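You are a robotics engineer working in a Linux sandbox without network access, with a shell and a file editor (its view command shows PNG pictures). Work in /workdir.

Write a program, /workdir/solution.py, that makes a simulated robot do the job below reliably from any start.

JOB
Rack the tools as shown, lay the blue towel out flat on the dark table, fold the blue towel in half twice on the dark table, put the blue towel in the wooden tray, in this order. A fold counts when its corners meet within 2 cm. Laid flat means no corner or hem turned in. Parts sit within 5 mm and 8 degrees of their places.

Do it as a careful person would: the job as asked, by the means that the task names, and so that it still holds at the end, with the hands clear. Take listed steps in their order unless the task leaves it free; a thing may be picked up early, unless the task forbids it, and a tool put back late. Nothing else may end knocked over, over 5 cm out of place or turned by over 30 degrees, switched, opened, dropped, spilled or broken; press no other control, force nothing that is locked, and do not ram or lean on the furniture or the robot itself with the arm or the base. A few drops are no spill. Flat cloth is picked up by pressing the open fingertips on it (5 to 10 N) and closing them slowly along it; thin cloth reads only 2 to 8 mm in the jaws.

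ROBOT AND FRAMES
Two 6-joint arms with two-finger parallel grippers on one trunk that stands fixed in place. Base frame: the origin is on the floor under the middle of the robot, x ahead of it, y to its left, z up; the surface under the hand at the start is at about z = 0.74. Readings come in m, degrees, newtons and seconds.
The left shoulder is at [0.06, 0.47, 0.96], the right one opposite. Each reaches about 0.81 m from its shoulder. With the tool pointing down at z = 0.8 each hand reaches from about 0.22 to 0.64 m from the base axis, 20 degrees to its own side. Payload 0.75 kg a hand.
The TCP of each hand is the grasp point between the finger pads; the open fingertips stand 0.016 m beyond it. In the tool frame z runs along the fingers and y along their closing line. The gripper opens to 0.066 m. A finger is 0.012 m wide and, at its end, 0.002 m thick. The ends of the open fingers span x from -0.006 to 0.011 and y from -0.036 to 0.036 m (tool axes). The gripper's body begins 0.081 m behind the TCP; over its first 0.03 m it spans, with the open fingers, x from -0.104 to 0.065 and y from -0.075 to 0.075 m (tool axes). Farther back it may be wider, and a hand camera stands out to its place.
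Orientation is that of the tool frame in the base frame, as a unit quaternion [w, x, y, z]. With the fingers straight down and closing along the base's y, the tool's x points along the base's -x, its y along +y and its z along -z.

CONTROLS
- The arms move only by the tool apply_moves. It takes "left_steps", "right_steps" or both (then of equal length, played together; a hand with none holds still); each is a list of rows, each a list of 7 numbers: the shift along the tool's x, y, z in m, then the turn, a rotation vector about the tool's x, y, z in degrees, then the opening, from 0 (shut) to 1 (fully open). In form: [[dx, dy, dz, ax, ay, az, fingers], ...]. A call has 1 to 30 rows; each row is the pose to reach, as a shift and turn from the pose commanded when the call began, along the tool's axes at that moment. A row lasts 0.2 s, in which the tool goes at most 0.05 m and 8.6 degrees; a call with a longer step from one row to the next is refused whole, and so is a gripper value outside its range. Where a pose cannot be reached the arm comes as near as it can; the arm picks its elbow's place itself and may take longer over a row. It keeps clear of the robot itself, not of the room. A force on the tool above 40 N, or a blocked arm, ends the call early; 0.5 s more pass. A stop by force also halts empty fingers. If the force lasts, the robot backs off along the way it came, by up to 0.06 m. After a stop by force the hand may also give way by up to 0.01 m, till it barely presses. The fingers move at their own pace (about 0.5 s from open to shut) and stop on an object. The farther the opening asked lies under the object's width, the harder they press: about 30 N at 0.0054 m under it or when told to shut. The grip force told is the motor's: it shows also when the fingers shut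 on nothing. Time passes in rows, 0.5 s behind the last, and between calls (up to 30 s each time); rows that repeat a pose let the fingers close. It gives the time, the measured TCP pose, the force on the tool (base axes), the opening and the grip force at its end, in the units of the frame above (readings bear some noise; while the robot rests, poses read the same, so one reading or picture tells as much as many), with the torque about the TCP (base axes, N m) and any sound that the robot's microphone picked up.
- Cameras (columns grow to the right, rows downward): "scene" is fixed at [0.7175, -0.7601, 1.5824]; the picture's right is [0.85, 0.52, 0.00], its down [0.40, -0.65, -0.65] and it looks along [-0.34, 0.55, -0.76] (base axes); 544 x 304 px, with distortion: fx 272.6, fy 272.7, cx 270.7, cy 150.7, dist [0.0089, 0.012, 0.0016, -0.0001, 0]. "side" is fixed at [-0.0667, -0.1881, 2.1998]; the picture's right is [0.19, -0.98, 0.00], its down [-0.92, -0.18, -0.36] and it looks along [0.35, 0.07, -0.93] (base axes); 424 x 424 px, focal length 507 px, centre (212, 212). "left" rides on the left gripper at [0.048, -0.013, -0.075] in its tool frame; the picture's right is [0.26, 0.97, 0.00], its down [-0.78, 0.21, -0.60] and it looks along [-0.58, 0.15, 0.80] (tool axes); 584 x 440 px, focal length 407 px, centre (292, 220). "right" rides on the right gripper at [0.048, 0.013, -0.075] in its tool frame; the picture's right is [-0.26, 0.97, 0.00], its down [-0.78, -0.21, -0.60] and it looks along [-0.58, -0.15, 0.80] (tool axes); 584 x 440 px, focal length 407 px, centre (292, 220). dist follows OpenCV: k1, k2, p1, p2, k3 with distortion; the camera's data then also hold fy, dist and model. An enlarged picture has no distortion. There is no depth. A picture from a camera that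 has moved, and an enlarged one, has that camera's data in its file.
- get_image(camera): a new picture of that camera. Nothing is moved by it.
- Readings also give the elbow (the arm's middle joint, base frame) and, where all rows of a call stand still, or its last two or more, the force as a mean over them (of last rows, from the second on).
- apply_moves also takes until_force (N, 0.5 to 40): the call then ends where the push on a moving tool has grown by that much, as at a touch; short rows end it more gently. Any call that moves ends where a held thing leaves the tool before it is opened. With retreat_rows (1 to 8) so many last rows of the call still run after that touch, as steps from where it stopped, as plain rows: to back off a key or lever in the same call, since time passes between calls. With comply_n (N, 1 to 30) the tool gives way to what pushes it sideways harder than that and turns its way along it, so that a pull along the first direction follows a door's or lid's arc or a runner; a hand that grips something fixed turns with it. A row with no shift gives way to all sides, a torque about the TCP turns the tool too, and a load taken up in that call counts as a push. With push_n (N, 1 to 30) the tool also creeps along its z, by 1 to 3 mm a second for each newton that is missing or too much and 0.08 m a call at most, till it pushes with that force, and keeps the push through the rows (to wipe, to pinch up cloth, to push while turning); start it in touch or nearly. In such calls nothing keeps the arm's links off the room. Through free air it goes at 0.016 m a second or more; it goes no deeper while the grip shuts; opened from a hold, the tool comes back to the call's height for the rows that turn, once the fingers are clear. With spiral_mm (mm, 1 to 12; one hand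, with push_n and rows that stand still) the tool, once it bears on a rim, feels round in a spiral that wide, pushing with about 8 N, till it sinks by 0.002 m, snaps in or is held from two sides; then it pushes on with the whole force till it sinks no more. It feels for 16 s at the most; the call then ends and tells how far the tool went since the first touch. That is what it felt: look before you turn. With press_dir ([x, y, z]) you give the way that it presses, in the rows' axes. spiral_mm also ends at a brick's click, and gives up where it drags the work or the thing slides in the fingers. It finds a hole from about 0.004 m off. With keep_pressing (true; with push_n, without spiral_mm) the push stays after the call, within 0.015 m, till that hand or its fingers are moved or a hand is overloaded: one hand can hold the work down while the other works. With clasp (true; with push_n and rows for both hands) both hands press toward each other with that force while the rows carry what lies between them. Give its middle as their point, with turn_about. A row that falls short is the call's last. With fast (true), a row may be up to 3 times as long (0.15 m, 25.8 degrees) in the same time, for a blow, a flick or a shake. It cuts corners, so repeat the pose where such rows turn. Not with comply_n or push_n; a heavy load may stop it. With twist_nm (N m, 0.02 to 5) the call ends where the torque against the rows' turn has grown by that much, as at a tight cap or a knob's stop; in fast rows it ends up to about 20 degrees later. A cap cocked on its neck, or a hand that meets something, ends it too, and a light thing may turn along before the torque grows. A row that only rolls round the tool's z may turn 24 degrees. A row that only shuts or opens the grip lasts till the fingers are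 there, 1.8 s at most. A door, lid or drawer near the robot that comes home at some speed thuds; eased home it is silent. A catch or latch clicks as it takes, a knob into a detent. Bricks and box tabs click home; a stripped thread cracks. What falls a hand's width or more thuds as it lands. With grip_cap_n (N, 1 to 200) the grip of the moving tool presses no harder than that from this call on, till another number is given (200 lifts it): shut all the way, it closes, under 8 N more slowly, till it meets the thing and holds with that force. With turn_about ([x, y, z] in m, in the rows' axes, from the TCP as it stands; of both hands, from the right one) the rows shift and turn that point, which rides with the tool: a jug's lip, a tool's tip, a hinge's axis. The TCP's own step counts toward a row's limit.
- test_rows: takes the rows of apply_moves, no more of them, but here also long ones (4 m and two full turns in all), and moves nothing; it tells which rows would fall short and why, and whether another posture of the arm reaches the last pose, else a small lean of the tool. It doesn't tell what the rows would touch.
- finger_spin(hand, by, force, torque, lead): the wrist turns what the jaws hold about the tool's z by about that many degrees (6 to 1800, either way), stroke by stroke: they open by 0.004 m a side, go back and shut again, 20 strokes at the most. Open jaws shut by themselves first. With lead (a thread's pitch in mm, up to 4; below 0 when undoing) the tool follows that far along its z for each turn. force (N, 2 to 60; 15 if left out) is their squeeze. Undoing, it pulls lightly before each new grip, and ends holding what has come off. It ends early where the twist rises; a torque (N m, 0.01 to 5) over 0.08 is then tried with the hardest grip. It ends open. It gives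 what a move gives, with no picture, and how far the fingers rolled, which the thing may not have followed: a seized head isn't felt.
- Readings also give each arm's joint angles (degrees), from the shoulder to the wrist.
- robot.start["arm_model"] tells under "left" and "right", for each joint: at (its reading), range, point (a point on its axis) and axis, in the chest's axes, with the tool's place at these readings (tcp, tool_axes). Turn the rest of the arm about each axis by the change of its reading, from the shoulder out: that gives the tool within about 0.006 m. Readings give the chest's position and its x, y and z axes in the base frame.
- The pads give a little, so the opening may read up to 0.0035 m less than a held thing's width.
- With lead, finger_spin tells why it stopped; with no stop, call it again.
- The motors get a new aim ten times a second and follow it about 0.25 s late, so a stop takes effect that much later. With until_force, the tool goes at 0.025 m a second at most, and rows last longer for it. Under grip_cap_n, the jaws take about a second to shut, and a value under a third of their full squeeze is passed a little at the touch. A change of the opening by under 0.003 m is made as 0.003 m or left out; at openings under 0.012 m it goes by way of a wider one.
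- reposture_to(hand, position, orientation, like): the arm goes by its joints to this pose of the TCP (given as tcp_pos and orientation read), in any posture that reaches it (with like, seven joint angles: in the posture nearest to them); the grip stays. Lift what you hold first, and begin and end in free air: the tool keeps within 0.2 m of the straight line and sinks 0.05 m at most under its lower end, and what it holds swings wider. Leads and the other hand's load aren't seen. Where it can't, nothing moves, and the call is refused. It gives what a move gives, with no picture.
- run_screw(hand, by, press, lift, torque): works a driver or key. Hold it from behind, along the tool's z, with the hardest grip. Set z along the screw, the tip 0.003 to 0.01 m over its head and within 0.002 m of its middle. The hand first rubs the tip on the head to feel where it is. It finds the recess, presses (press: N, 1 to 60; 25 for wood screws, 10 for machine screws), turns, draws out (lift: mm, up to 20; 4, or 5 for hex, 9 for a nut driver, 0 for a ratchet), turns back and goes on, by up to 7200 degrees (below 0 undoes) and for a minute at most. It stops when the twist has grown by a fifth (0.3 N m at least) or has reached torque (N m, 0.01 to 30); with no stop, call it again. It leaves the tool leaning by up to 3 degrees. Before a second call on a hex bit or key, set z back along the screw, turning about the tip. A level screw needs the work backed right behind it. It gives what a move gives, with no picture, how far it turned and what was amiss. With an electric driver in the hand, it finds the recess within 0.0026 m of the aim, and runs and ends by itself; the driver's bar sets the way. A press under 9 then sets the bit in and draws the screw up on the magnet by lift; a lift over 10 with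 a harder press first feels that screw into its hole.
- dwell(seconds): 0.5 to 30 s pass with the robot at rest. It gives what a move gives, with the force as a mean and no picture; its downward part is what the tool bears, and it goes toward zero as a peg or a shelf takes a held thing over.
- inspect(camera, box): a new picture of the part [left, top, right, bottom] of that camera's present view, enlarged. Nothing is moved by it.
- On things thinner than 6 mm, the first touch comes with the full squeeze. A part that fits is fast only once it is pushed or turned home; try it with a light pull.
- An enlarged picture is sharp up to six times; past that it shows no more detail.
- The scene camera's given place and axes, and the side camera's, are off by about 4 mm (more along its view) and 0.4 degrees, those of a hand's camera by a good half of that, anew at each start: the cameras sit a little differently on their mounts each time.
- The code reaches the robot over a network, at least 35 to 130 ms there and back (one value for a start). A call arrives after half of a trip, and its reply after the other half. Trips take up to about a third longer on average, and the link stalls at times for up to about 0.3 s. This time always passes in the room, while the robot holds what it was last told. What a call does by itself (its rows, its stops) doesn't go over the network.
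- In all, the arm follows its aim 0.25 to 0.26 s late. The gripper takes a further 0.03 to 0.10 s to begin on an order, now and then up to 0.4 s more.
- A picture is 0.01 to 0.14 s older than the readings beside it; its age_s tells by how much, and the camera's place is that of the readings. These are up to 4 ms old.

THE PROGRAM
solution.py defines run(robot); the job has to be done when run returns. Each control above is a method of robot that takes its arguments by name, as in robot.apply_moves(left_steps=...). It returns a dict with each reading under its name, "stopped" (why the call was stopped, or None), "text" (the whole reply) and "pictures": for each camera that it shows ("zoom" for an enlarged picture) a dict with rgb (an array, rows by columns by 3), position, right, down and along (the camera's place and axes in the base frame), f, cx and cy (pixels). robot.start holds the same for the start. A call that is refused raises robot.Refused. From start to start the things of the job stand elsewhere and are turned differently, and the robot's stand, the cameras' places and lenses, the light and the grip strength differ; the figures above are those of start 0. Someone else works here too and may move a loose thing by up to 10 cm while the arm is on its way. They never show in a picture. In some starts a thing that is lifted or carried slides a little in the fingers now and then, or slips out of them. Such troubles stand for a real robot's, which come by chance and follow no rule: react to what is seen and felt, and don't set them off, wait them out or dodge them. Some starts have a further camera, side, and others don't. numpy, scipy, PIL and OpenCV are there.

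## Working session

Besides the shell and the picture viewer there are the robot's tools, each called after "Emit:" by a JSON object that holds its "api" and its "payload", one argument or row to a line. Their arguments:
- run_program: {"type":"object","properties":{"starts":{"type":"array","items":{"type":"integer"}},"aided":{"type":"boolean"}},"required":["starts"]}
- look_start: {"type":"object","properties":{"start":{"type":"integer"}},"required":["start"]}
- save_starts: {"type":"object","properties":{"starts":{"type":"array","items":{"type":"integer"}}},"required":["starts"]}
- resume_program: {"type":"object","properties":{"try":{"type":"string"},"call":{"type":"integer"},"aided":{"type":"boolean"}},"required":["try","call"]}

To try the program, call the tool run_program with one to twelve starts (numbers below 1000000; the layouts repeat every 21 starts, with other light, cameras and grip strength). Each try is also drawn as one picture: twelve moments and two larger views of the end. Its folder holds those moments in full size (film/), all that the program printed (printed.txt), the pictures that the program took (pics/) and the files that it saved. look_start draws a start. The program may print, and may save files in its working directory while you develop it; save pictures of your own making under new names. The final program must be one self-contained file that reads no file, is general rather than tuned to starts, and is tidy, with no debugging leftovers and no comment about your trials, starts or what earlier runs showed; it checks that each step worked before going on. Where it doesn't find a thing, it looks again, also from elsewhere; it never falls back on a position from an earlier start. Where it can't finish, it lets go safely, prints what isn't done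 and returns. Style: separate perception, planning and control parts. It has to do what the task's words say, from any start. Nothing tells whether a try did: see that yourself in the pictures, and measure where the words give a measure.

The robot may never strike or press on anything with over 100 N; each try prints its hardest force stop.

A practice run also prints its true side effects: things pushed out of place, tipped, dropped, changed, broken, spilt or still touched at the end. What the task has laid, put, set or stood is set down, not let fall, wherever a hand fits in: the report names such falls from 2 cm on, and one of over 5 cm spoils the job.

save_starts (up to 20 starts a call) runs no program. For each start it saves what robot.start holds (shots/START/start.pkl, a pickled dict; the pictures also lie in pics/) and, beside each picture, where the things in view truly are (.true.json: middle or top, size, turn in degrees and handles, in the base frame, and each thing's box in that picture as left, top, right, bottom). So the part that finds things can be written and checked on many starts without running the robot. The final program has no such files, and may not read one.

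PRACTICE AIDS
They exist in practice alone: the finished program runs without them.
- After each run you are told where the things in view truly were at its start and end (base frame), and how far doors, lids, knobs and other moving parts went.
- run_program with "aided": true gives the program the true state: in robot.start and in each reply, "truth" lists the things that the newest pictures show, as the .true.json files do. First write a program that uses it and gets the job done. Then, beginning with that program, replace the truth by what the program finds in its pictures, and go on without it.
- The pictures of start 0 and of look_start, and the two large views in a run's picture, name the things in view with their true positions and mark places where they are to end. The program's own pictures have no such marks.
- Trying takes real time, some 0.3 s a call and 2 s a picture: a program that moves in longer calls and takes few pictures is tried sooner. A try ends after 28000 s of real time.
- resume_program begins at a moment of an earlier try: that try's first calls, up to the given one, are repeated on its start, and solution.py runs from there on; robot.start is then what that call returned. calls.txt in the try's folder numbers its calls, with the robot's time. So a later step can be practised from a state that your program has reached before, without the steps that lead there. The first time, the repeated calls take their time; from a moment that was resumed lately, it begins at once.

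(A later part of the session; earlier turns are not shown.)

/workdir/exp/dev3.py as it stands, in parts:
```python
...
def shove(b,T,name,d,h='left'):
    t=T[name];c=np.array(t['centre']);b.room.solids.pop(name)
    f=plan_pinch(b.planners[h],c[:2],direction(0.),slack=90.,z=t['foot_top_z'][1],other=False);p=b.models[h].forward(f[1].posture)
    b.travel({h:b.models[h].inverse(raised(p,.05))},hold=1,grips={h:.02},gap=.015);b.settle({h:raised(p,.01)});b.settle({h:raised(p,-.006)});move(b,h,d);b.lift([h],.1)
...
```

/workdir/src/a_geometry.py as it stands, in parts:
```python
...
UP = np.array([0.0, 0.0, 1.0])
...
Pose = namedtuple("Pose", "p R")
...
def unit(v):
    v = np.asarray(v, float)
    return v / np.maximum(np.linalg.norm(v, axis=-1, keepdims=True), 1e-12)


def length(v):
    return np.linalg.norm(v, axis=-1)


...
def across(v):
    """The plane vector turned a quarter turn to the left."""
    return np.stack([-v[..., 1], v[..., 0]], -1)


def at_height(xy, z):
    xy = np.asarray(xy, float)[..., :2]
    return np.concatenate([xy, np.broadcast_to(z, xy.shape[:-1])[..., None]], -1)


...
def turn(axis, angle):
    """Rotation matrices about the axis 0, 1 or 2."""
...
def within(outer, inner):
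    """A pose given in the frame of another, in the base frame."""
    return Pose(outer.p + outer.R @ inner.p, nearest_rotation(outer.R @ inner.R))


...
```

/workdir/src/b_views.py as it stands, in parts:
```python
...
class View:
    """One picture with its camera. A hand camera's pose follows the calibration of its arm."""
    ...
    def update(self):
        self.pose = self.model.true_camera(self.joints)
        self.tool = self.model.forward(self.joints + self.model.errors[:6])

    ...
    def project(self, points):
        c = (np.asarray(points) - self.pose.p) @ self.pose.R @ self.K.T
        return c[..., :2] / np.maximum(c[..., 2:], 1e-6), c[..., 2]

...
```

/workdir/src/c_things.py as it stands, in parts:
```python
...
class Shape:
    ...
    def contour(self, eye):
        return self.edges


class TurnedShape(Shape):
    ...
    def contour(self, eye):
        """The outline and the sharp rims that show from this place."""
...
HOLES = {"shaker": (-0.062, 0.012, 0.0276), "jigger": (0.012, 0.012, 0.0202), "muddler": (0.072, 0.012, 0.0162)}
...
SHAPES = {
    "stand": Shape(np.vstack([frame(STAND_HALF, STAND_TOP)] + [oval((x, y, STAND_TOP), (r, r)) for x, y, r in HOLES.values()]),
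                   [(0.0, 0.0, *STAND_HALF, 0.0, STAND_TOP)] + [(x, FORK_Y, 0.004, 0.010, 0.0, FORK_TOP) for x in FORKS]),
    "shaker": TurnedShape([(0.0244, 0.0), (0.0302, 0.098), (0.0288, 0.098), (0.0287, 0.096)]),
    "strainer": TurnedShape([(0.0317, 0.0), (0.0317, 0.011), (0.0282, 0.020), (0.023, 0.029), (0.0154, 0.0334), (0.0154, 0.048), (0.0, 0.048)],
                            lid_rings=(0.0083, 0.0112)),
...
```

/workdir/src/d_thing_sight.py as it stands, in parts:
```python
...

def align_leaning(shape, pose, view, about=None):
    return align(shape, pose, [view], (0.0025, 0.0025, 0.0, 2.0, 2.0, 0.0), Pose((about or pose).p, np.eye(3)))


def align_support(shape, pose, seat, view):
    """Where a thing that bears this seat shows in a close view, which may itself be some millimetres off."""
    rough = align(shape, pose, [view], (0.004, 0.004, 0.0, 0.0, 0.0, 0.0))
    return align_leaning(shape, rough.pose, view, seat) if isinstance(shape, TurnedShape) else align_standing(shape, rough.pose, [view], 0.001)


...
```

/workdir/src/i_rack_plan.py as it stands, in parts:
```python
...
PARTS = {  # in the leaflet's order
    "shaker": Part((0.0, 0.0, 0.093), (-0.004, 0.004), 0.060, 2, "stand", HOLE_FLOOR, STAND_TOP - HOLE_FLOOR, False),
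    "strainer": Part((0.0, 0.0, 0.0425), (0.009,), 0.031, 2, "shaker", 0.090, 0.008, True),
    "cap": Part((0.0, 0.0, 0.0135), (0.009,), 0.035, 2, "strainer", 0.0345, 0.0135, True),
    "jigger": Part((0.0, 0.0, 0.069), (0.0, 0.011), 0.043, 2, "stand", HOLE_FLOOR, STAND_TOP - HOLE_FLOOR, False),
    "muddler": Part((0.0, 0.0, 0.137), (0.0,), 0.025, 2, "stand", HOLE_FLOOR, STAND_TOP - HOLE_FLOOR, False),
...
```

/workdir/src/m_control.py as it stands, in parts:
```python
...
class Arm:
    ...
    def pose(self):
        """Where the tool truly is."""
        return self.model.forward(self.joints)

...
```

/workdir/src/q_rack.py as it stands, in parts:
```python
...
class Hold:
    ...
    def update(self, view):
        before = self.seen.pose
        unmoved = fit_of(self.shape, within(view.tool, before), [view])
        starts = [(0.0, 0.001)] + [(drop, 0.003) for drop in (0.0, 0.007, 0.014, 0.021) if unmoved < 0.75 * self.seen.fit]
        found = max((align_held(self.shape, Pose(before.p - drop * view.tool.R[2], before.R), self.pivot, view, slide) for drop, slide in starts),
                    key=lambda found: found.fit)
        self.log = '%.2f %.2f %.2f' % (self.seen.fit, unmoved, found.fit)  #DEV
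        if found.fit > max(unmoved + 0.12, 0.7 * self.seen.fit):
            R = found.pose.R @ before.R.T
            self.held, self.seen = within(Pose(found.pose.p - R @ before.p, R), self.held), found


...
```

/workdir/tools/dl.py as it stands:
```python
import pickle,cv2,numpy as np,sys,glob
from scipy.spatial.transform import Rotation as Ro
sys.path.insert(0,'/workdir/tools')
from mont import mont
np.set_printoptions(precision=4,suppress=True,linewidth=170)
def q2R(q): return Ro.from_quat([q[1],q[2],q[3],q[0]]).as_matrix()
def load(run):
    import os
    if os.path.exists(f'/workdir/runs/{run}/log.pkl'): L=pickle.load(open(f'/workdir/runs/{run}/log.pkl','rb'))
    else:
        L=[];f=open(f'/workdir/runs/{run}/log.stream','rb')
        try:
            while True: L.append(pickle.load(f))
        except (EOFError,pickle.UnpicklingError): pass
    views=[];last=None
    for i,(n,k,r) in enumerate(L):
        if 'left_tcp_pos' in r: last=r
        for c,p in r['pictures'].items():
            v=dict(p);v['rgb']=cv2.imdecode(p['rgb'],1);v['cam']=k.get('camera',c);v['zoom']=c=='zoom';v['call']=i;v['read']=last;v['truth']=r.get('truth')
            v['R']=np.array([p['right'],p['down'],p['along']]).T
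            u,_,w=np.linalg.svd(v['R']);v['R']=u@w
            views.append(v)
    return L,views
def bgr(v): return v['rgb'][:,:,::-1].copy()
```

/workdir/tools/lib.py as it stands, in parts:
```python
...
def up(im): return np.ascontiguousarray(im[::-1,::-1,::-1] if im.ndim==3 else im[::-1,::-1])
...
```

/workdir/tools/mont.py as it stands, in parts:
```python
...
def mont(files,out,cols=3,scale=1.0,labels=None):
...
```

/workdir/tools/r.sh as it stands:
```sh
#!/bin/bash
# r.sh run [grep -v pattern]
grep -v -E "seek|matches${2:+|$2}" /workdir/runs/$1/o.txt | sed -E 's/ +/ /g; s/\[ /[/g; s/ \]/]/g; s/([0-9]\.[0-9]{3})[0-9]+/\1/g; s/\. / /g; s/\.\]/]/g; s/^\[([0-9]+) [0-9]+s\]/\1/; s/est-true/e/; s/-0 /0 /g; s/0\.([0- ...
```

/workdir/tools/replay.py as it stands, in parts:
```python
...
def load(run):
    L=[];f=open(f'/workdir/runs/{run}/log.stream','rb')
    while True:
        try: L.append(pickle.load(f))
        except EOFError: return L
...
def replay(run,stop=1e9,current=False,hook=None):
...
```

Emit:
{"api": "run_program", "payload": {
  "starts": [9,11,12,13,4,18,6,20],
  "aided": true
}}

```text
start 9: the program ran to its end; ended at 397 s after 349 calls; force stops 0; side effects: none; picture: runs/040_start9/film.png
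truly, at the start (base frame, m): tool stand middle [0.594, 0.215, 0.766], turned -107.0 degrees; small shaker middle [0.544, 0.421, 0.789], turned 145.0 degrees; copper jigger middle [0.365, 0.193, 0.776], turned 9.0 degrees; walnut muddler middle [0.461, 0.314, 0.816], turned -104.0 degrees; short bar spoon middle [0.296, 0.205, 0.757], turned -82.0 degrees; strainer top middle [0.457, 0.226, 0.764], turned -102.0 degrees; shaker cap middle [0.336, -0.023, 0.751], turned 153.0 degrees; blue towel middle [0.634, -0.429, 0.76], its own corners [[0.648, -0.495, 0.742], [0.737, -0.445, 0.741], [0.675, -0.381, 0.802], [0.505, -0.492, 0.741]], 22% lying open; dark table top [0.63, -0.1, 0.74], turned -90.0 degrees; wooden tray top [0.381, -0.477, 0.746], turned -86.0 degrees; wooden tray middle [0.381, -0.477, 0.755], turned -86.0 degrees; spoon rest middle [0.295, 0.209, 0.748], turned -82.0 degrees
truly, at the end (base frame, m): tool stand middle [0.594, 0.215, 0.766], turned -107.0 degrees; small shaker middle [0.623, 0.272, 0.797], turned 133.0 degrees; copper jigger middle [0.603, 0.199, 0.784], turned 50.0 degrees; walnut muddler middle [0.584, 0.143, 0.824], turned -114.0 degrees; short bar spoon middle [0.56, 0.222, 0.785], turned -108.0 degrees; strainer top middle [0.623, 0.272, 0.862], turned -132.0 degrees; shaker cap middle [0.623, 0.272, 0.884], turned -159.0 degrees; blue towel middle [0.634, -0.429, 0.76], its own corners [[0.648, -0.495, 0.742], [0.737, -0.445, 0.741], [0.675, -0.381, 0.802], [0.505, -0.492, 0.741]], 22% lying open; dark table top [0.63, -0.1, 0.74], turned -90.0 degrees; wooden tray top [0.381, -0.477, 0.746], turned -86.0 degrees; spoon rest middle [0.295, 0.209, 0.748], turned -82.0 degrees; wooden tray middle [0.381, -0.477, 0.755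], turned -86.0 degrees; leaflet middle [0.843, 0.16, 0.873], turned -97.0 degrees
wall 757 cpu 30

start 11: the program ran to its end; ended at 413 s after 375 calls; force stops 1, the hardest at 40 N; side effects: none; picture: runs/040_start11/film.png
truly, at the start (base frame, m): tool stand middle [0.63, 0.256, 0.766], turned -86.0 degrees; small shaker middle [0.442, 0.313, 0.789], turned -179.0 degrees; copper jigger middle [0.428, 0.407, 0.776], turned 2.0 degrees; walnut muddler middle [0.371, 0.3, 0.816], turned -21.0 degrees; short bar spoon middle [0.306, 0.135, 0.757], turned -79.0 degrees; strainer top middle [0.561, 0.088, 0.764], turned -101.0 degrees; shaker cap middle [0.399, -0.039, 0.751], turned -79.0 degrees; blue towel middle [0.638, -0.424, 0.759], its own corners [[0.643, -0.479, 0.746], [0.736, -0.419, 0.742], [0.699, -0.394, 0.811], [0.582, -0.48, 0.741]], 21% lying open; dark table top [0.63, -0.1, 0.74], turned -90.0 degrees; wooden tray top [0.382, -0.433, 0.746], turned -91.0 degrees; spoon rest middle [0.305, 0.14, 0.748], turned -79.0 degrees; wooden tray middle [0.382, -0.433, 0.755], turned -91.0 degrees
truly, at the end (base frame, m): tool stand middle [0.63, 0.256, 0.766], turned -86.0 degrees; small shaker middle [0.635, 0.319, 0.797], turned -79.0 degrees; copper jigger middle [0.643, 0.244, 0.784], turned 50.0 degrees; walnut muddler middle [0.646, 0.184, 0.824], turned 6.0 degrees; short bar spoon middle [0.596, 0.25, 0.785], turned -86.0 degrees; strainer top middle [0.635, 0.319, 0.862], turned -94.0 degrees; shaker cap middle [0.635, 0.319, 0.884], turned -41.0 degrees; blue towel middle [0.638, -0.424, 0.759], its own corners [[0.643, -0.479, 0.746], [0.736, -0.419, 0.742], [0.699, -0.394, 0.811], [0.582, -0.48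, 0.741]], 21% lying open; dark table top [0.63, -0.1, 0.74], turned -90.0 degrees; wooden tray top [0.382, -0.433, 0.746], turned -91.0 degrees; leaflet middle [0.831, 0.234, 0.873], turned -82.0 degrees; spoon rest middle [0.305, 0.14, 0.748], turned -79.0 degrees; wooden tray middle [0.382, -0.433, 0.755], turned -91.0 degrees
wall 752 cpu 32

start 12: the program ran to its end; ended at 392 s after 344 calls; force stops 0; side effects: none; picture: runs/040_start12/film.png
truly, at the start (base frame, m): tool stand middle [0.633, 0.193, 0.766], turned -93.0 degrees; small shaker middle [0.433, 0.079, 0.789], turned 47.0 degrees; copper jigger middle [0.314, 0.399, 0.776], turned -27.0 degrees; walnut muddler middle [0.54, 0.244, 0.816], turned 4.0 degrees; short bar spoon middle [0.295, 0.178, 0.757], turned -88.0 degrees; strainer top middle [0.494, 0.377, 0.764], turned 56.0 degrees; shaker cap middle [0.402, 0.358, 0.751], turned 103.0 degrees; blue towel middle [0.678, -0.433, 0.761], its own corners [[0.685, -0.487, 0.742], [0.771, -0.445, 0.741], [0.767, -0.437, 0.77], [0.549, -0.498, 0.741]], 24% lying open; dark table top [0.63, -0.1, 0.74], turned -90.0 degrees; wooden tray top [0.378, -0.454, 0.746], turned -91.0 degrees; wooden tray middle [0.378, -0.454, 0.755], turned -91.0 degrees
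truly, at the end (base frame, m): tool stand middle [0.633, 0.193, 0.766], turned -93.0 degrees; small shaker middle [0.648, 0.255, 0.797], turned 64.0 degrees; copper jigger middle [0.646, 0.18, 0.784], turned 75.0 degrees; walnut muddler middle [0.64, 0.12, 0.824], turned -27.0 degrees; short bar spoon middle [0.596, 0.196, 0.785], turned -93.0 degrees; strainer top middle [0.648, 0.255, 0.862], turned 87.0 degrees; shaker cap middle [0.648, 0.255, 0.884], turned 29.0 degrees; blue towel middle [0.678, -0.433, 0.761], its own corners [[0.685, -0.487, 0.742], [0.771, -0.445, 0.741], [0.767, -0.437, 0.77], [0.549, -0.498, 0.741]], 24% lying open; dark table top [0.63, -0.1, 0.74], turned -90.0 degrees; wooden tray top [0.378, -0.454, 0.746], turned -91.0 degrees; spoon rest middle [0.295, 0.182, 0.748], turned -88.0 degrees; leaflet middle [0.838, 0.202, 0.873], turned -97.0 degrees; wooden tray middle [0.378, -0.454, 0.755], turned -91.0 degrees
wall 749 cpu 32

start 13: the program ran to its end; ended at 397 s after 353 calls; force stops 0; side effects: none; picture: runs/040_start13/film.png
truly, at the start (base frame, m): tool stand middle [0.585, 0.113, 0.766], turned -58.0 degrees; small shaker middle [0.444, 0.364, 0.789], turned -38.0 degrees; copper jigger middle [0.41, 0.472, 0.776], turned 153.0 degrees; walnut muddler middle [0.423, 0.222, 0.816], turned 30.0 degrees; short bar spoon middle [0.327, 0.176, 0.757], turned -97.0 degrees; strainer top middle [0.427, 0.067, 0.764], turned 21.0 degrees; shaker cap middle [0.57, 0.382, 0.751], turned 55.0 degrees; blue towel middle [0.619, -0.484, 0.762], its own corners [[0.64, -0.542, 0.743], [0.71, -0.46, 0.758], [0.7, -0.489, 0.769], [0.534, -0.547, 0.741]], 18% lying open; dark table top [0.63, -0.1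, 0.74], turned -90.0 degrees; wooden tray top [0.385, -0.442, 0.746], turned -93.0 degrees; spoon rest middle [0.328, 0.181, 0.748], turned -97.0 degrees; wooden tray middle [0.385, -0.442, 0.755], turned -93.0 degrees
truly, at the end (base frame, m): tool stand middle [0.585, 0.113, 0.766], turned -58.0 degrees; small shaker middle [0.561, 0.171, 0.797], turned -48.0 degrees; copper jigger middle [0.604, 0.109, 0.784], turned -71.0 degrees; walnut muddler middle [0.633, 0.057, 0.824], turned 99.0 degrees; short bar spoon middle [0.557, 0.092, 0.785], turned -58.0 degrees; strainer top middle [0.561, 0.171, 0.862], turned 40.0 degrees; shaker cap middle [0.561, 0.171, 0.884], turned 40.0 degrees; blue towel middle [0.619, -0.484, 0.762], its own corners [[0.64, -0.542, 0.743], [0.71, -0.46, 0.758], [0.7, -0.489, 0.769], [0.534, -0.547, 0.741]], 18% lying open; dark table top [0.63, -0.1, 0.74], turned -90.0 degrees; wooden tray top [0.385, -0.442, 0.746], turned -93.0 degrees; spoon rest middle [0.328, 0.181, 0.748], turned -97.0 degrees; leaflet middle [0.798, 0.151, 0.873], turned -88.0 degrees; wooden tray middle [0.385, -0.442, 0.755], turned -93.0 degrees
wall 756 cpu 33

start 4: the program ran to its end; ended at 409 s after 405 calls; force stops 0; side effects: none; picture: runs/040_start4/film.png
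truly, at the start (base frame, m): tool stand middle [0.583, 0.441, 0.766], turned 70.0 degrees; small shaker middle [0.453, 0.499, 0.789], turned -90.0 degrees; copper jigger middle [0.37, 0.49, 0.776], turned -103.0 degrees; walnut muddler middle [0.312, 0.558, 0.816], turned -27.0 degrees; short bar spoon middle [0.292, 0.31, 0.757], turned -90.0 degrees; strainer top middle [0.447, 0.381, 0.764], turned 92.0 degrees; shaker cap middle [0.551, 0.163, 0.751], turned 43.0 degrees; blue towel middle [0.629, -0.228, 0.762], its own corners [[0.642, -0.298, 0.748], [0.732, -0.254, 0.741], [0.711, -0.175, 0.741], [0.541, -0.28, 0.741]], 20% lying open; dark table top [0.63, 0.05, 0.74], turned -90.0 degrees; wooden tray top [0.367, -0.27, 0.746], turned -90.0 degrees; spoon rest middle [0.292, 0.315, 0.748], turned -90.0 degrees; wooden tray middle [0.367, -0.27, 0.755], turned -90.0 degrees
truly, at the end (base frame, m): tool stand middle [0.582, 0.441, 0.766], turned 70.0 degrees; small shaker middle [0.551, 0.385, 0.797], turned -101.0 degrees; copper jigger middle [0.576, 0.457, 0.784], turned 176.0 degrees; walnut muddler middle [0.594, 0.513, 0.824], turned -40.0 degrees; short bar spoon middle [0.292, 0.31, 0.757], turned -90.0 degrees; strainer top middle [0.551, 0.385, 0.862], turned 95.0 degrees; shaker cap middle [0.551, 0.385, 0.884], turned 63.0 degrees; blue towel middle [0.629, -0.228, 0.762], its own corners [[0.642, -0.298, 0.748], [0.732, -0.254, 0.741], [0.711, -0.175, 0.741], [0.541, -0.28, 0.741]], 20% lying open; dark table top [0.63, 0.05, 0.74], turned -90.0 degrees; wooden tray top [0.367, -0.27, 0.746], turned -90.0 degrees; leaflet middle [0.851, 0.39, 0.873], turned -84.0 degrees; spoon rest middle [0.292, 0.315, 0.748], turned -90.0 degrees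; wooden tray middle [0.367, -0.27, 0.755], turned -90.0 degrees
wall 806 cpu 38

start 18: the program ran to its end; ended at 412 s after 370 calls; force stops 0; side effects: none; picture: runs/040_start18/film.png
truly, at the start (base frame, m): tool stand middle [0.559, 0.438, 0.766], turned -72.0 degrees; small shaker middle [0.523, 0.185, 0.789], turned -18.0 degrees; copper jigger middle [0.375, 0.421, 0.776], turned 101.0 degrees; walnut muddler middle [0.41, 0.535, 0.816], turned 24.0 degrees; short bar spoon middle [0.318, 0.263, 0.757], turned -82.0 degrees; strainer top middle [0.417, 0.233, 0.764], turned 6.0 degrees; shaker cap middle [0.339, 0.529, 0.751], turned -34.0 degrees; blue towel middle [0.632, -0.368, 0.76], its own corners [[0.662, -0.415, 0.741], [0.733, -0.332, 0.741], [0.726, -0.373, 0.766], [0.528, -0.458, 0.741]], 25% lying open; dark table top [0.63, 0.0, 0.74], turned -90.0 degrees; wooden tray top [0.39, -0.36, 0.746], turned -90.0 degrees; spoon rest middle [0.317, 0.268, 0.748], turned -82.0 degrees; wooden tray middle [0.39, -0.36, 0.755], turned -90.0 degrees
truly, at the end (base frame, m): tool stand middle [0.56, 0.439, 0.766], turned -72.0 degrees; small shaker middle [0.551, 0.5, 0.797], turned 20.0 degrees; copper jigger middle [0.575, 0.431, 0.784], turned -175.0 degrees; walnut muddler middle [0.471, 0.596, 0.754], turned -47.0 degrees; short bar spoon middle [0.318, 0.263, 0.757], turned -82.0 degrees; strainer top middle [0.551, 0.5, 0.862], turned 45.0 degrees; shaker cap middle [0.551, 0.5, 0.884], turned 17.0 degrees; blue towel middle [0.632, -0.368, 0.76], its own corners [[0.662, -0.415, 0.741], [0.733, -0.332, 0.741], [0.726, -0.373, 0.766], [0.528, -0.458, 0.741]], 25% lying open; dark table top [0.63, 0.0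, 0.74], turned -90.0 degrees; wooden tray top [0.39, -0.36, 0.746], turned -90.0 degrees; spoon rest middle [0.317, 0.268, 0.748], turned -82.0 degrees; wooden tray middle [0.39, -0.36, 0.755], turned -90.0 degrees; leaflet middle [0.796, 0.251, 0.873], turned -103.0 degrees
wall 792 cpu 56

start 6: the program ran to its end; ended at 230 s after 184 calls; force stops 0; side effects: none; picture: runs/040_start6/film.png
truly, at the start (base frame, m): tool stand middle [0.548, 0.449, 0.766], turned -37.0 degrees; small shaker middle [0.34, 0.134, 0.789], turned 9.0 degrees; copper jigger middle [0.376, 0.296, 0.776], turned -117.0 degrees; walnut muddler middle [0.578, 0.233, 0.816], turned -9.0 degrees; short bar spoon middle [0.293, 0.348, 0.757], turned -83.0 degrees; strainer top middle [0.378, 0.486, 0.764], turned 89.0 degrees; shaker cap middle [0.497, 0.305, 0.751], turned 70.0 degrees; blue towel middle [0.646, -0.291, 0.761], its own corners [[0.653, -0.365, 0.742], [0.754, -0.325, 0.741], [0.73, -0.298, 0.756], [0.537, -0.333, 0.741]], 20% lying open; dark table top [0.63, 0.0, 0.74], turned -90.0 degrees; wooden tray top [0.381, -0.311, 0.746], turned -94.0 degrees; spoon rest middle [0.293, 0.353, 0.748], turned -83.0 degrees; wooden tray middle [0.381, -0.311, 0.755], turned -94.0 degrees
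truly, at the end (base frame, m): tool stand middle [0.548, 0.449, 0.766], turned -37.0 degrees; small shaker middle [0.504, 0.495, 0.797], turned 63.0 degrees; copper jigger middle [0.376, 0.296, 0.776], turned -117.0 degrees; walnut muddler middle [0.578, 0.233, 0.816], turned -9.0 degrees; short bar spoon middle [0.293, 0.348, 0.757], turned -83.0 degrees; strainer top middle [0.504, 0.495, 0.862], turned 85.0 degrees; shaker cap middle [0.496, 0.497, 0.89], turned 68.0 degrees; blue towel middle [0.646, -0.291, 0.761], its own corners [[0.653, -0.365, 0.742], [0.754, -0.325, 0.741], [0.73, -0.298, 0.756], [0.537, -0.333, 0.741]], 20% lying open; dark table top [0.63, 0.0, 0.74], turned -90.0 degrees; wooden tray top [0.381, -0.311, 0.746], turned -94.0 degrees; spoon rest middle [0.293, 0.353, 0.748], turned -83.0 degrees; wooden tray middle [0.381, -0.311, 0.755], turned -94.0 degrees; leaflet middle [0.804, 0.252, 0.873], turned -88.0 degrees
wall 433 cpu 41

start 20: the program ran to its end; ended at 381 s after 345 calls; force stops 0; side effects: none; picture: runs/040_start20/film.png
truly, at the start (base frame, m): tool stand middle [0.569, 0.347, 0.766], turned -171.0 degrees; small shaker middle [0.508, 0.536, 0.789], turned -36.0 degrees; copper jigger middle [0.378, 0.14, 0.776], turned -75.0 degrees; walnut muddler middle [0.37, 0.255, 0.816], turned -172.0 degrees; short bar spoon middle [0.299, 0.321, 0.757], turned -95.0 degrees; strainer top middle [0.39, 0.436, 0.764], turned -120.0 degrees; shaker cap middle [0.475, 0.107, 0.751], turned -107.0 degrees; blue towel middle [0.619, -0.326, 0.76], its own corners [[0.639, -0.394, 0.744], [0.725, -0.347, 0.741], [0.67, -0.313, 0.788], [0.501, -0.377, 0.741]], 22% lying open; dark table top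 [0.63, 0.0, 0.74], turned -90.0 degrees; wooden tray top [0.381, -0.374, 0.746], turned -93.0 degrees; spoon rest middle [0.299, 0.326, 0.748], turned -95.0 degrees; wooden tray middle [0.381, -0.374, 0.755], turned -93.0 degrees
truly, at the end (base frame, m): tool stand middle [0.569, 0.348, 0.766], turned -171.0 degrees; small shaker middle [0.633, 0.345, 0.797], turned -57.0 degrees; copper jigger middle [0.56, 0.335, 0.784], turned -51.0 degrees; walnut muddler middle [0.5, 0.323, 0.824], turned -155.0 degrees; short bar spoon middle [0.562, 0.383, 0.785], turned -170.0 degrees; strainer top middle [0.633, 0.345, 0.862], turned -148.0 degrees; shaker cap middle [0.633, 0.345, 0.884], turned -67.0 degrees; blue towel middle [0.619, -0.326, 0.76], its own corners [[0.639, -0.394, 0.744], [0.725, -0.347, 0.741], [0.67, -0.313, 0.788], [0.501, -0.377, 0.741]], 22% lying open; dark table top [0.63, 0.0, 0.74], turned -90.0 degrees; wooden tray top [0.381, -0.374, 0.746], turned -93.0 degrees; spoon rest middle [0.299, 0.326, 0.748], turned -95.0 degrees; leaflet middle [0.871, 0.263, 0.873], turned -90.0 degrees; wooden tray middle [0.381, -0.374, 0.755], turned -93.0 degrees
wall 721 cpu 30
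```

```bash
cd /workdir; for s in 9 11 12 13 4 18 6 20; do echo "#$s"; W=135 tools/r.sh 040_start$s 'miss|sight|held|stand|above|check|gripped|snap|skew|wall|missing' | sed -E 's/ == RACK//; s/ False| True//; s/ foot [0-9.]+//' | awk '/ in /{printf " | in %s", $3; next}{printf "\n%s",$0}'; echo; done | cut -c1-190
```

```text
#9

27 shaker left -7.5 .9 tilt 12 | in 23.0
65 SIDE 1.03 1.00 shift [-.8 1 0] off [9.1 .2 24] was [5.1 -3.7 23] lean [-3.036 -3.266] TRUE [3.4 -2.8] tilt 1 | in -1.5
85 strainer left 15.0 1.3 tilt 18 | in 9.0
120 SIDE .95 .71 shift [-.5 .3 -0] off [2.4 5.1 8] was [-.2 5.1 9] lean [.916 .687] TRUE [-4 8] tilt 2 | in .1
138 cap left -6.0 .9 tilt 18 | in 1.6
175 SIDE .64 .59 shift [1.8 3 -0] off [-3.2 -5.3 13.5] was [-4.9 -2.4 1.6] lean [-.343 -1.948] TRUE [-8 -1] tilt 4 | in -1.6
193 jigger left -15.0 2.1 tilt 24 | in .7
234 muddler left -22.5 1.2 tilt 24 | in .0
276 spoon left .0 2.3 tilt 0 | in 11.3 | in 5.0 | in 9.7 | in 9.3 | in .3
#11

27 shaker left -112.5 1.5 tilt 18 | in 1.5
63 strainer left -37.5 1.2 tilt 24
80 SLIP ~~~~~~~~~~~~~~~^^^^^^^^^^^^^^^^^^^^^^ .0 {'name': 'strainer top', 'centre': [.552, .089, .764], 'size': [.065, .065, .048], 'ya
85 strainer left -37.5 1.2 tilt 24
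99 SLIP ~~~~~~~~~~~~~~~^^^^^^^^^^^^^^^^^^^^^^ .0 {'name': 'strainer top', 'centre': [.562, .1, .764], 'size': [.065, .065, .048], 'yaw'
104 strainer left -37.5 1.2 tilt 24 | in 7.5
140 SIDE .88 .52 shift [-.2 0 0] off [-3 -1.3 8] was [-5.3 .1 7.4] lean [.286 .630] TRUE [-9 1] tilt 4 | in .1
160 cap left -52.5 1.0 tilt 18 | in 12.7
196 SIDE .59 .45 shift [-.5 0 0] off [-4.4 -4.8 13.5] was [-4.4 -3.5 12.7] lean [-.744 -1.719] TRUE [-9 -2] tilt 2 | in -.5
211 jigger left -22.5 3.8 tilt 48 | in 22.4
246 SIDE .88 .75 shift [-.2 -.7 0] off [8.2 .8 24] was [5.8 .6 22.4] lean [.229 -.802] TRUE [5.2 1.1] tilt 0 | in 23.3
257 SIDE .93 .72 shift [-.8 -1.3 0] off [-1.9 -.7 24] was [2.5 .9 23.3] lean [-.057 -.630] TRUE [-3.8 .1] tilt 3 | in 1.5
273 muddler left -52.5 2.3 tilt 36 | in 24.2
310 SIDE .89 .97 shift [-.5 -.8 0] off [6.3 4.8 24] was [3.4 2.5 24.2] lean [-.171 -.744] TRUE [2 4] tilt 0 | in 23.4
325 SIDE .94 1.03 shift [-.6 -1.1 0] off [-.6 -1.3 24] was [2.7 -1.4 23.4] lean [-.687 -.802] TRUE [-4 -1] tilt 1 | in .4
341 spoon left .0 2.8 tilt 0 | in .5
#12

27 shaker left -45.0 1.2 tilt 24
29 SLIP ~~~~~~~~~~^^^^^^^^^^^^^^^^^^^^^^^^^^^^^^^^^^^ .066 {'name': 'small shaker', 'centre': [.529, .059, .789], 'size': [.06, .06, .0
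33 shaker left -37.5 1.3 tilt 24 | in 22.8
68 SIDE 1.00 1.09 shift [-.6 -2.3 0] off [3.5 7.6 24] was [1 4.8 22.8] lean [1.146 .802] TRUE [-.2 5.7] tilt 1 | in .1
87 strainer left -45.0 1.7 tilt 24 | in 4.6
124 SIDE .96 .81 shift [-.6 -.6 -.1] off [5.4 .7 8.1] was [5.9 -1.7 4.6] lean [-1.604 -.114] TRUE [2 3] tilt 2 | in -.2
142 cap left 52.5 1.9 tilt 24 | in 1.5
178 SIDE .60 .42 shift [.2 0 0] off [-.5 4.7 13.5] was [.6 5.9 1.5] lean [.515 3.266] TRUE [-5 8] tilt 3 | in -.5
194 jigger left -82.5 5.8 tilt 36 | in 22.5
232 SIDE .82 1.03 shift [-.2 .9 0] off [2.2 5.7 24] was [3.4 2.7 22.5] lean [1.547 -.630] TRUE [1.6 5.6] tilt 2 | in -.5
249 muddler left .0 2.5 tilt 42 | in 23.0
286 SIDE .79 1.19 shift [-.7 -.1 0] off [.4 5.4 24] was [-.7 1.8 23] lean [-3.380 -3.839] TRUE [-2.2 4.5] tilt 1 | in 1.0
309 spoon left .0 4.0 tilt 0 | in 3.2
#13

27 shaker left -15.0 .7 tilt 12
29 SLIP ~~~~~~~~~~^^^^^^^^^^^^^^^^^^^^^^^^^^^^^^^^^^^ .066 {'name': 'small shaker', 'centre': [.398, .393, .789], 'size': [.06, .06, .0
33 shaker left -15.0 .7 tilt 12 | in .5
70 strainer left -45.0 .9 tilt 18 | in 8.7
105 SIDE .93 .76 shift [.6 1.8 0] off [3.1 -6.4 8] was [2.6 -2.6 8.7] lean [.401 -.458] TRUE [-5 -10] tilt 2 | in 7.6
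120 SIDE 1.07 .80 shift [.1 2.3 0] off [3.3 2.6 8] was [.1 .7 7.6] lean [-3.438 -.573] TRUE [-2 5] tilt 0 | in 8.3
135 SIDE .95 .71 shift [0 1.8 0] off [1.7 -1.9 8] was [-.4 -2.7 8.3] lean [.974 1.776] TRUE [-6 -5] tilt 2 | in -.7
148 cap left -7.5 .9 tilt 18 | in 9.3
184 SIDE .67 .35 shift [.9 2.4 0] off [-1.8 -4.7 13.5] was [.7 -4.1 9.3] lean [.229 -2.234] TRUE [-5 -4] tilt 4 | in -5.7
197 jigger left .0 12.7 tilt 18 | in 23.7
231 SIDE .87 .93 shift [-.7 -.1 0] off [.7 1.9 24] was [-.5 4 23.7] lean [.630 4.526] TRUE [-1.5 1.8] tilt 1 | in 1.8
249 muddler left -97.5 3.5 tilt 48
253 SLIP ~~~~~~~~~~^^^^^^^^^^^^^^^^^^^^^^^^^^^^^^^^^^^ .042 {'name': 'walnut muddler', 'centre': [.423, .222, .816], 'size': [.03, .03,
257 muddler left -97.5 3.5 tilt 48 | in 24.8
292 SIDE 1.08 1.04 shift [-1 -.2 0] off [6.4 4.4 24] was [5.9 1 24.8] lean [-.286 -1.432] TRUE [3.7 3.7] tilt 2 | in -.1
309 spoon left .0 9.3 tilt 6 | in 11.7 | in 3.0
#4

31 shaker left .0 .0 tilt 0 | in .8
68 strainer left -15.0 .0 tilt 0 | in 5.1
103 SIDE .68 .55 shift [-4.6 -3 .1] off [-1.6 .6 7.9] was [-7.1 -1.4 5.1] lean [-7.620 -3.208] TRUE [-11 0] tilt 4 | in 7.6
117 SIDE .72 .56 shift [-2.3 -2.7 0] off [-1.4 -1.3 8] was [-.9 -2.8 7.6] lean [-2.234 -1.489] TRUE [-6 -2] tilt 1 | in 6.9
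132 SIDE .72 .59 shift [-2.7 .7 -.1] off [1.5 -3.3 8.1] was [-.5 -3.2 6.9] lean [-1.833 -3.953] TRUE [-3 -3] tilt 2 | in 1.4
146 cap left -3.0 .6 tilt 12 | in -6.2
183 jigger left -7.5 .9 tilt 6 | in 23.1
218 SIDE 1.00 .65 shift [-4.2 -4.8 0] off [3.9 1 24] was [2.3 2 23.1] lean [-1.661 -.171] TRUE [2.2 -.4] tilt 2 | in 23.5
229 SIDE .98 .65 shift [-4.9 -5.2 0] off [.5 .2 24] was [.6 -.4 23.5] lean [-1.661 -2.865] TRUE [1.2 .6] tilt 2 | in 23.8
244 SIDE .95 .77 shift [-5 -5.5 0] off [-2.4 .3 24] was [1.2 -1.9 23.8] lean [2.979 -.687] TRUE [-.8 3.6] tilt 3 | in 23.0
257 SIDE 1.02 .69 shift [-4.8 -5.6 0] off [1.5 1.7 24] was [1 -.8 23] lean [.343 .687] TRUE [1.2 1.6] tilt 1 | in 21.3
269 SIDE .93 .65 shift [-6 -5 0] off [-2.1 -2.2 24] was [0 -5.6 21.3] lean [3.953 .229] TRUE [-1.8 6.6] tilt 8 | in 24.1
281 SIDE .94 .57 shift [-6 -5 0] off [-.3 -1.6 24] was [2 -2.4 24.1] lean [-.057 -2.005] TRUE [.2 3.6] tilt 10 | in 24.7
292 SIDE .95 .64 shift [-6 -5.4 0] off [2 2.2 24] was [.6 0 24.6] lean [-1.317 -.974] TRUE [1.2 2.6] tilt 8
304 jigger left -7.5 1.0 tilt 6 | in 24.0
338 SIDE .98 .67 shift [-4.9 -5.3 0] off [5.6 1 24] was [5.4 1.2 24] lean [-.916 .515] TRUE [3.2 1.6] tilt 0 | in .4
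354 muddler left 15.0 .3 tilt 6 | in 23.9 | in .5 | in spoon
#18

27 shaker left -3.0 .0 tilt 0 | in .8
68 strainer left -3.0 .0 tilt 0 | in 8.0 | in -.4
113 cap left -45.0 .9 tilt 6 | in 12.0 | in -1.7
159 jigger left -7.5 .8 tilt 6 | in 24.1
191 SIDE .88 .89 shift [-1 -1.4 0] off [5.6 2.1 24] was [4.9 2.5 24.2] lean [-2.234 -1.604] TRUE [2.9 3.7] tilt 0 | in .5
207 muddler left 7.5 .2 tilt 0 | in 24.2
245 SIDE 1.15 1.13 shift [-1.2 -.9 0] off [6.4 1.5 24] was [3.2 -1.2 24.2] lean [-4.870 -4.526] TRUE [1.3 -.2] tilt 0 | in 22.7
256 SIDE 1.09 1.08 shift [-.8 -.9 0] off [-2.1 -1.3 24] was [-.8 .8 22.7] lean [-4.068 -4.641] TRUE [-.7 3.8] tilt 7 | in 7.5
274 SIDE 1.07 .64 shift [-1 -1.1 0] off [-2 -2.9 24] was [1.9 -.9 7.4] lean [2.177 4.985] TRUE [8.3 9.8] tilt 12 | in 18.7
289 SIDE .93 .60 shift [.2 -.5 0] off [-3.1 -3.4 24] was [-.1 .6 18.7] lean [2.521 5.157] TRUE [8.3 13.8] tilt 9 | in 1.8
303 SIDE 1.03 .72 shift [.1 -.6 0] off [-3 .2 24] was [3.1 -.5 1.6] lean [3.094 -1.146] TRUE [7.3 6.8] tilt 6 | in 23.8
318 SIDE 1.11 1.07 shift [.3 -.6 0] off [7.1 15.3 24] was [1 .9 23.6] lean [-.286 -5.73] TRUE [4.3 6.8] tilt 4 | in 21.3
331 SIDE 1.04 1.05 shift [.3 -.5 0] off [-.2 -.5 24] was [2.4 .8 21.2] lean [-2.922 -3.609] TRUE [-.7 2.8] tilt 8 | in muddler
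#6

27 shaker left -52.5 .0 tilt 0 | in -1.6
64 strainer left .0 .0 tilt 0 | in 7.3
99 SIDE .99 .61 shift [1.8 3.7 -.1] off [-2.4 2.6 8.1] was [-4 5.1 7.4] lean [-.687 1.547] TRUE [-8 4] tilt 1 | in .2
113 cap left -7.5 .1 tilt 0 | in 1.6 | in cap
#20

27 shaker left 7.5 .6 tilt 12 | in .3
67 strainer left 15.0 1.1 tilt 12 | in 6.8
102 SIDE .85 .56 shift [-.4 1.1 -0] off [-3.6 1.5 8] was [-5.5 2 6.8] lean [-2.120 1.031] TRUE [-10 3] tilt 0 | in .4
116 cap left -52.5 1.0 tilt 12 | in 12.4
157 SIDE .60 .51 shift [-1.1 6.7 0] off [2.2 2.3 13.5] was [2.2 3.7 12.4] lean [3.495 2.349] TRUE [3 6] tilt 4 | in -.5
175 jigger left -45.0 .4 tilt 6 | in 22.8
211 SIDE .73 .99 shift [.7 2.5 0] off [-4.8 -.6 24] was [-1.8 .4 22.8] lean [1.890 .573] TRUE [-4 -2.3] tilt 2 | in 21.9
222 SIDE .73 1.09 shift [.5 2.7 0] off [1.2 -1 24] was [1.5 -1.6 21.9] lean [-1.890 -1.604] TRUE [0 -.3] tilt 2 | in 24.3
233 SIDE .73 1.05 shift [.6 2.7 0] off [2.7 0 24] was [1 -.9 24.3] lean [-.343 1.375] TRUE [-1 2.7] tilt 0 | in .6
249 muddler left -37.5 .0 tilt 0 | in 23.9
285 SIDE .61 .78 shift [.7 3.1 0] off [-2.7 5.4 24] was [1.1 .5 23.9] lean [-1.776 -4.469] TRUE [-5.8 3.1] tilt 1 | in 24.2
296 SIDE .56 .67 shift [1.1 3.6 0] off [1.2 -4.4 24] was [2.3 -.3 24.2] lean [-.630 -1.146] TRUE [4.2 1.1] tilt 5 | in 1.0
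311 spoon left .0 2.7 tilt 0 | in -.2
```

```bash
cd /workdir/tools; cat > side.py <<'E'
import sys,pickle
from replay import *
# side.py run... : stores the side-view cases of the runs
for run in sys.argv[1:]:
    C=[]
    def hook(G):
        old=G['Racking'].back_off;al=G['align_leaning'];asu=G['align_support'];cur={}
        def a1(shape,pose,view,about=None):
            r=al(shape,pose,view,about)
            if about is None: cur.update(guess=tuple(pose),found=tuple(r.pose),fit=r.fit,touch=pack(view))
            return r
        def a2(shape,pose,seat,view):
            r=asu(shape,pose,seat,view);cur.update(sguess=tuple(pose),sfound=tuple(r.pose),sfit=r.fit,seat=tuple(seat),clear=pack(view));return r
        def pack(v): return dict(rgb=v.rgb,K=v.K,pose=tuple(v.pose),clear=v.clear,size=v.size)
        def bo(s,hold):
            cur.clear();T=dict(s.body.robot.truth);n=s.body.robot.n;tool=tuple(s.arms[hold.hand].pose);held=tuple(hold.held)
            r=old(s,hold)
            if cur: C.append(dict(cur,name=hold.name,call=n,T=T,run=run,tool=tool,held=held))
            return r
        G['align_leaning']=a1;G['align_support']=a2;G['Racking'].back_off=bo
    replay(run,hook=hook);pickle.dump(C,open(f'/tmp/side_{run}.pkl','wb'));print(run,len(C))
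E
(python3 side.py 040_start9 040_start11 040_start12 040_start13 &  python3 side.py 040_start4 040_start18 040_start6 040_start20; wait) 2>&1 | tail
cat > sidev.py <<'E'
import sys
from lib import *
def unpack(d):
    v=View.__new__(View);v.rgb=d['rgb'];v.K=d['K'];v.pose=Pose(*d['pose']);v.clear=d['clear'].copy();v.size=d['size'];v.edges=None;return v
def draw(v,items):
    im=v.rgb.copy();im[v.clear==0]=im[v.clear==0]*.75
    for sh,P,col in items:
        e=sh.contour((v.pose.p-P.p)@P.R)
        for q in v.project(P.p+e[:,:3]@P.R.T)[0]: cv2.circle(im,tuple(int(round(x)) for x in np.clip(q,-9,999)),1,col,-1)
    return up(im)
def cases(pat='040'): return [c for f in sorted(glob.glob(f'/tmp/side_{pat}*.pkl')) for c in pickle.load(open(f,'rb'))]
if __name__=='__main__':
    ims=[];lab=[]
    for c in cases():
        tag='%s:%s'%(c['run'].split('start')[1],c['call'])
        if any(a==c['run'].split('start')[1]+':'+c['name'][:3] for a in sys.argv[1:]) and not any(l.startswith(c['run'].split('start')[1]+':') and c['name'] in l for l in lab):
            s=SHAPES[PARTS[c['name']].support]
            ims+=[draw(unpack(c['touch']),[(SHAPES[c['name']],Pose(*c['found']),(0,255,0)),(s,Pose(*c['sfound']),(0,0,255))]),draw(unpack(c['clear']),[(s,Pose(*c['sfound']),(0,0,255))])];lab+=[tag+c['name'],tag]
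    mont(ims,'/workdir/view/a.png',2 if len(ims)<5 else 4,1. if len(ims)<5 else .7,lab)
E
rm -f ../view/a.png; python3 sidev.py 9:str 18:mud
```

```text
040_start9 3
040_start11 6
040_start12 5
040_start13 6
040_start4 11
040_start18 8
040_start6 1
040_start20 7
```

View /workdir/view/a.png

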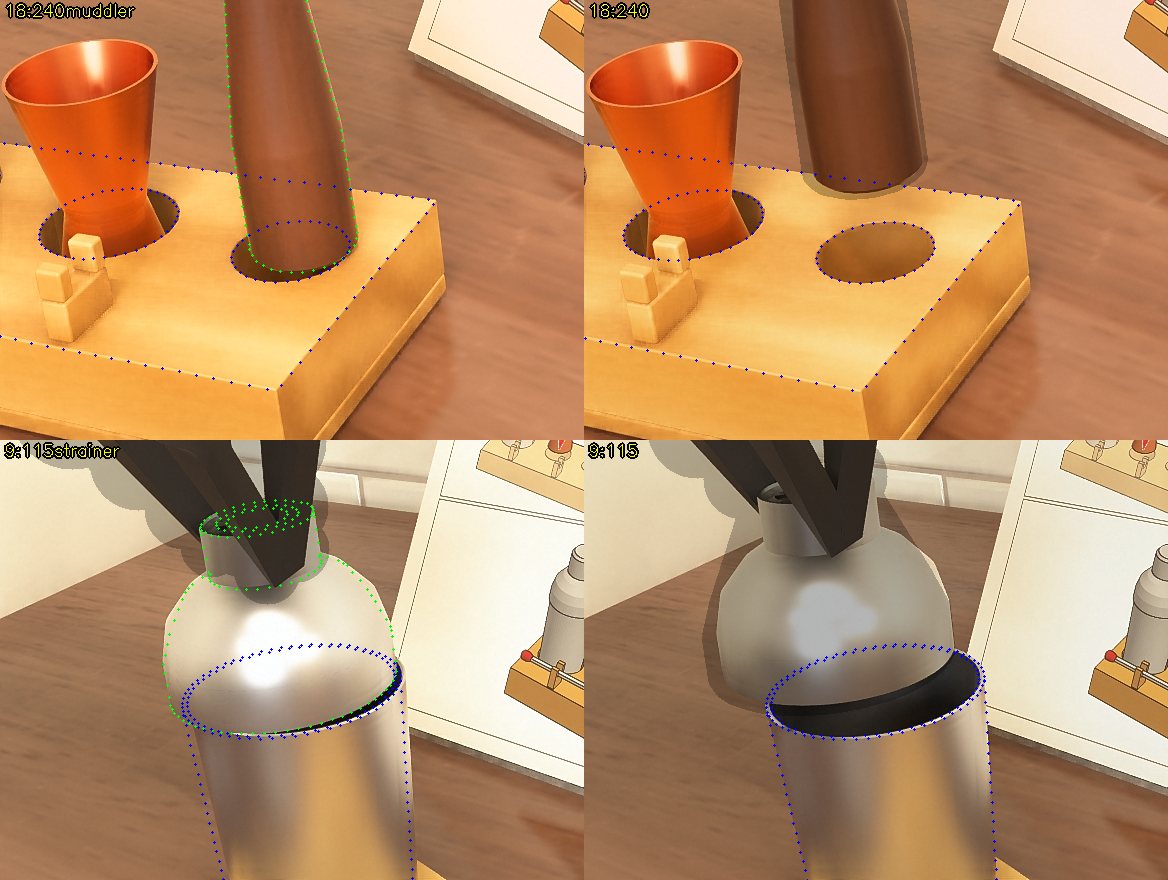

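```bash
cd /workdir/tools; cat > sidee.py <<'E'
from sidev import *
NAMES={'stand':'tool stand','shaker':'small shaker','strainer':'strainer top','jigger':'copper jigger','muddler':'walnut muddler','spoon':'short bar spoon','cap':'shaker cap'}
def report(c,found,sfound):
    n=c['name'];sup=PARTS[n].support;t,s=c['T'][NAMES[n]],c['T'][NAMES[sup]]
    mid=lambda n,P:P.p+P.R@UP*(SHAPES[n].height/2)
    if sup=='stand': true=np.array(t['centre'])-s['centre']-turn(2,s['yaw'])@at_height(HOLES[n][:2],0);est=mid(n,found)-within(sfound,Pose(at_height(HOLES[n][:2],0),np.eye(3))).p
    else: true=np.array(t['centre'])-s['centre'];est=mid(n,found)-mid(sup,sfound)
    d=found.p-c['touch']['pose'][0];a=unit(d[:2]);e=(est-true)[:2]*1e3
    return 'along %5.1f lat %5.1f'%(e@a,e@across(a))+' elev %.0f d %.2f'%(np.degrees(np.arcsin(-unit(d)[2])),length(d))+' foot %.3f tilt %s est %.1f'%(t['foot_top_z'][0],t['tilt'],np.degrees(np.arccos(found.R[2,2])))
if __name__=='__main__':
  for c in sorted(cases(),key=lambda c:c['name']):
    if 'found' in c: print(c['run'][9:],c['call'],c['name'][:3],'%.2f %.2f'%(c['sfit'],c['fit']),report(c,Pose(*c['found']),Pose(*c['sfound'])))
E
python3 sidee.py
```

```text
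11 191 cap 0.59 0.45 along  -2.3 lat   1.5 elev 21 d 0.49 foot 0.885 tilt 3 est 1.9
12 173 cap 0.60 0.42 along  -0.6 lat   2.1 elev 20 d 0.39 foot 0.885 tilt 2 est 3.3
13 179 cap 0.67 0.35 along  -2.9 lat   0.5 elev 19 d 0.30 foot 0.885 tilt 2 est 2.3
20 152 cap 0.60 0.51 along  -0.9 lat   1.0 elev 20 d 0.51 foot 0.885 tilt 3 est 4.2
9 170 cap 0.64 0.59 along  -3.4 lat   0.6 elev 20 d 0.39 foot 0.883 tilt 3 est 2.0
11 241 jig 0.88 0.75 along   1.0 lat  -0.6 elev 25 d 0.40 foot 0.772 tilt 0 est 0.8
11 254 jig 0.93 0.72 along  -1.6 lat  -0.1 elev 26 d 0.39 foot 0.770 tilt 3 est 0.6
12 227 jig 0.82 1.03 along  -0.5 lat   0.1 elev 34 d 0.39 foot 0.772 tilt 2 est 1.7
13 226 jig 0.87 0.93 along   1.2 lat  -0.0 elev 29 d 0.26 foot 0.772 tilt 2 est 4.5
18 186 jig 0.88 0.89 along  -0.9 lat   0.2 elev 24 d 0.50 foot 0.772 tilt 1 est 2.8
20 206 jig 0.73 0.99 along  -0.3 lat   0.4 elev 25 d 0.39 foot 0.771 tilt 1 est 2.0
20 219 jig 0.73 1.09 along  -2.6 lat   0.4 elev 25 d 0.39 foot 0.770 tilt 2 est 2.5
20 230 jig 0.73 1.05 along  -0.2 lat   0.5 elev 25 d 0.40 foot 0.771 tilt 1 est 1.4
4 213 jig 1.00 0.65 along  -0.6 lat   1.3 elev 20 d 0.49 foot 0.771 tilt 2 est 1.7
4 226 jig 0.98 0.65 along  -2.0 lat   0.6 elev 20 d 0.49 foot 0.771 tilt 2 est 3.3
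4 241 jig 0.95 0.77 along  -3.0 lat   1.1 elev 20 d 0.49 foot 0.771 tilt 3 est 3.1
4 254 jig 1.02 0.69 along  -1.3 lat   0.9 elev 20 d 0.49 foot 0.771 tilt 1 est 0.8
4 266 jig 0.93 0.65 along   0.4 lat   0.0 elev 20 d 0.49 foot 0.767 tilt 8 est 4.0
4 278 jig 0.94 0.57 along  -2.7 lat   1.1 elev 20 d 0.49 foot 0.766 tilt 10 est 2.0
4 289 jig 0.95 0.64 along  -2.0 lat   1.1 elev 20 d 0.49 foot 0.767 tilt 9 est 1.6
4 333 jig 0.98 0.67 along   0.5 lat   0.6 elev 20 d 0.49 foot 0.771 tilt 1 est 1.1
11 305 mud 0.89 0.97 along   2.8 lat  -0.0 elev 25 d 0.32 foot 0.772 tilt 0 est 0.7
11 322 mud 0.94 1.03 along  -0.6 lat   0.1 elev 26 d 0.31 foot 0.771 tilt 1 est 1.1
12 281 mud 0.79 1.19 along  -3.0 lat   0.8 elev 34 d 0.32 foot 0.771 tilt 1 est 5.1
13 287 mud 1.08 1.04 along   1.5 lat  -0.1 elev 33 d 0.31 foot 0.772 tilt 1 est 1.5
18 240 mud 1.15 1.13 along  -4.1 lat  -0.3 elev 29 d 0.50 foot 0.772 tilt 1 est 6.7
18 253 mud 1.09 1.08 along -13.6 lat   0.3 elev 30 d 0.49 foot 0.769 tilt 7 est 6.2
18 271 mud 1.07 0.64 along -10.8 lat   2.0 elev 30 d 0.49 foot 0.750 tilt 13 est 5.5
18 286 mud 0.93 0.60 along  -7.8 lat   4.1 elev 30 d 0.49 foot 0.747 tilt 10 est 5.7
18 300 mud 1.03 0.72 along -11.4 lat   1.2 elev 29 d 0.49 foot 0.771 tilt 5 est 3.3
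18 315 mud 1.11 1.07 along  -1.9 lat   0.6 elev 28 d 0.51 foot 0.772 tilt 4 est 5.8
18 328 mud 1.04 1.05 along -10.9 lat   0.5 elev 29 d 0.49 foot 0.768 tilt 7 est 4.6
20 280 mud 0.61 0.78 along  -2.4 lat   2.3 elev 24 d 0.32 foot 0.771 tilt 1 est 4.8
20 293 mud 0.56 0.67 along  -9.2 lat   0.5 elev 25 d 0.31 foot 0.770 tilt 5 est 1.3
12 63 sha 1.00 1.09 along   3.0 lat   0.6 elev 24 d 0.40 foot 0.772 tilt 0 est 1.4
9 60 sha 1.03 1.00 along   1.6 lat   0.1 elev 29 d 0.39 foot 0.771 tilt 1 est 4.5
11 135 str 0.88 0.52 along  -2.6 lat   1.4 elev 20 d 0.38 foot 0.846 tilt 1 est 0.7
12 119 str 0.96 0.81 along  -2.7 lat   0.8 elev 24 d 0.39 foot 0.846 tilt 0 est 1.6
13 100 str 0.93 0.76 along  -4.2 lat  -0.0 elev 29 d 0.25 foot 0.846 tilt 1 est 0.6
13 117 str 1.07 0.80 along  -1.8 lat   0.3 elev 28 d 0.26 foot 0.846 tilt 1 est 3.5
13 132 str 0.95 0.71 along   0.8 lat  -0.2 elev 29 d 0.25 foot 0.846 tilt 2 est 2.0
20 97 str 0.85 0.56 along   1.2 lat  -0.5 elev 25 d 0.50 foot 0.844 tilt 2 est 2.3
4 98 str 0.68 0.55 along   3.5 lat  -1.0 elev 20 d 0.39 foot 0.841 tilt 6 est 8.3
4 114 str 0.72 0.56 along   1.9 lat   0.5 elev 20 d 0.39 foot 0.845 tilt 1 est 2.7
4 129 str 0.72 0.59 along  -2.4 lat  -0.5 elev 20 d 0.39 foot 0.845 tilt 1 est 4.3
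6 94 str 0.99 0.61 along   1.1 lat  -1.6 elev 20 d 0.50 foot 0.844 tilt 2 est 1.7
9 115 str 0.95 0.71 along   2.1 lat  -1.4 elev 24 d 0.40 foot 0.845 tilt 1 est 1.1
```

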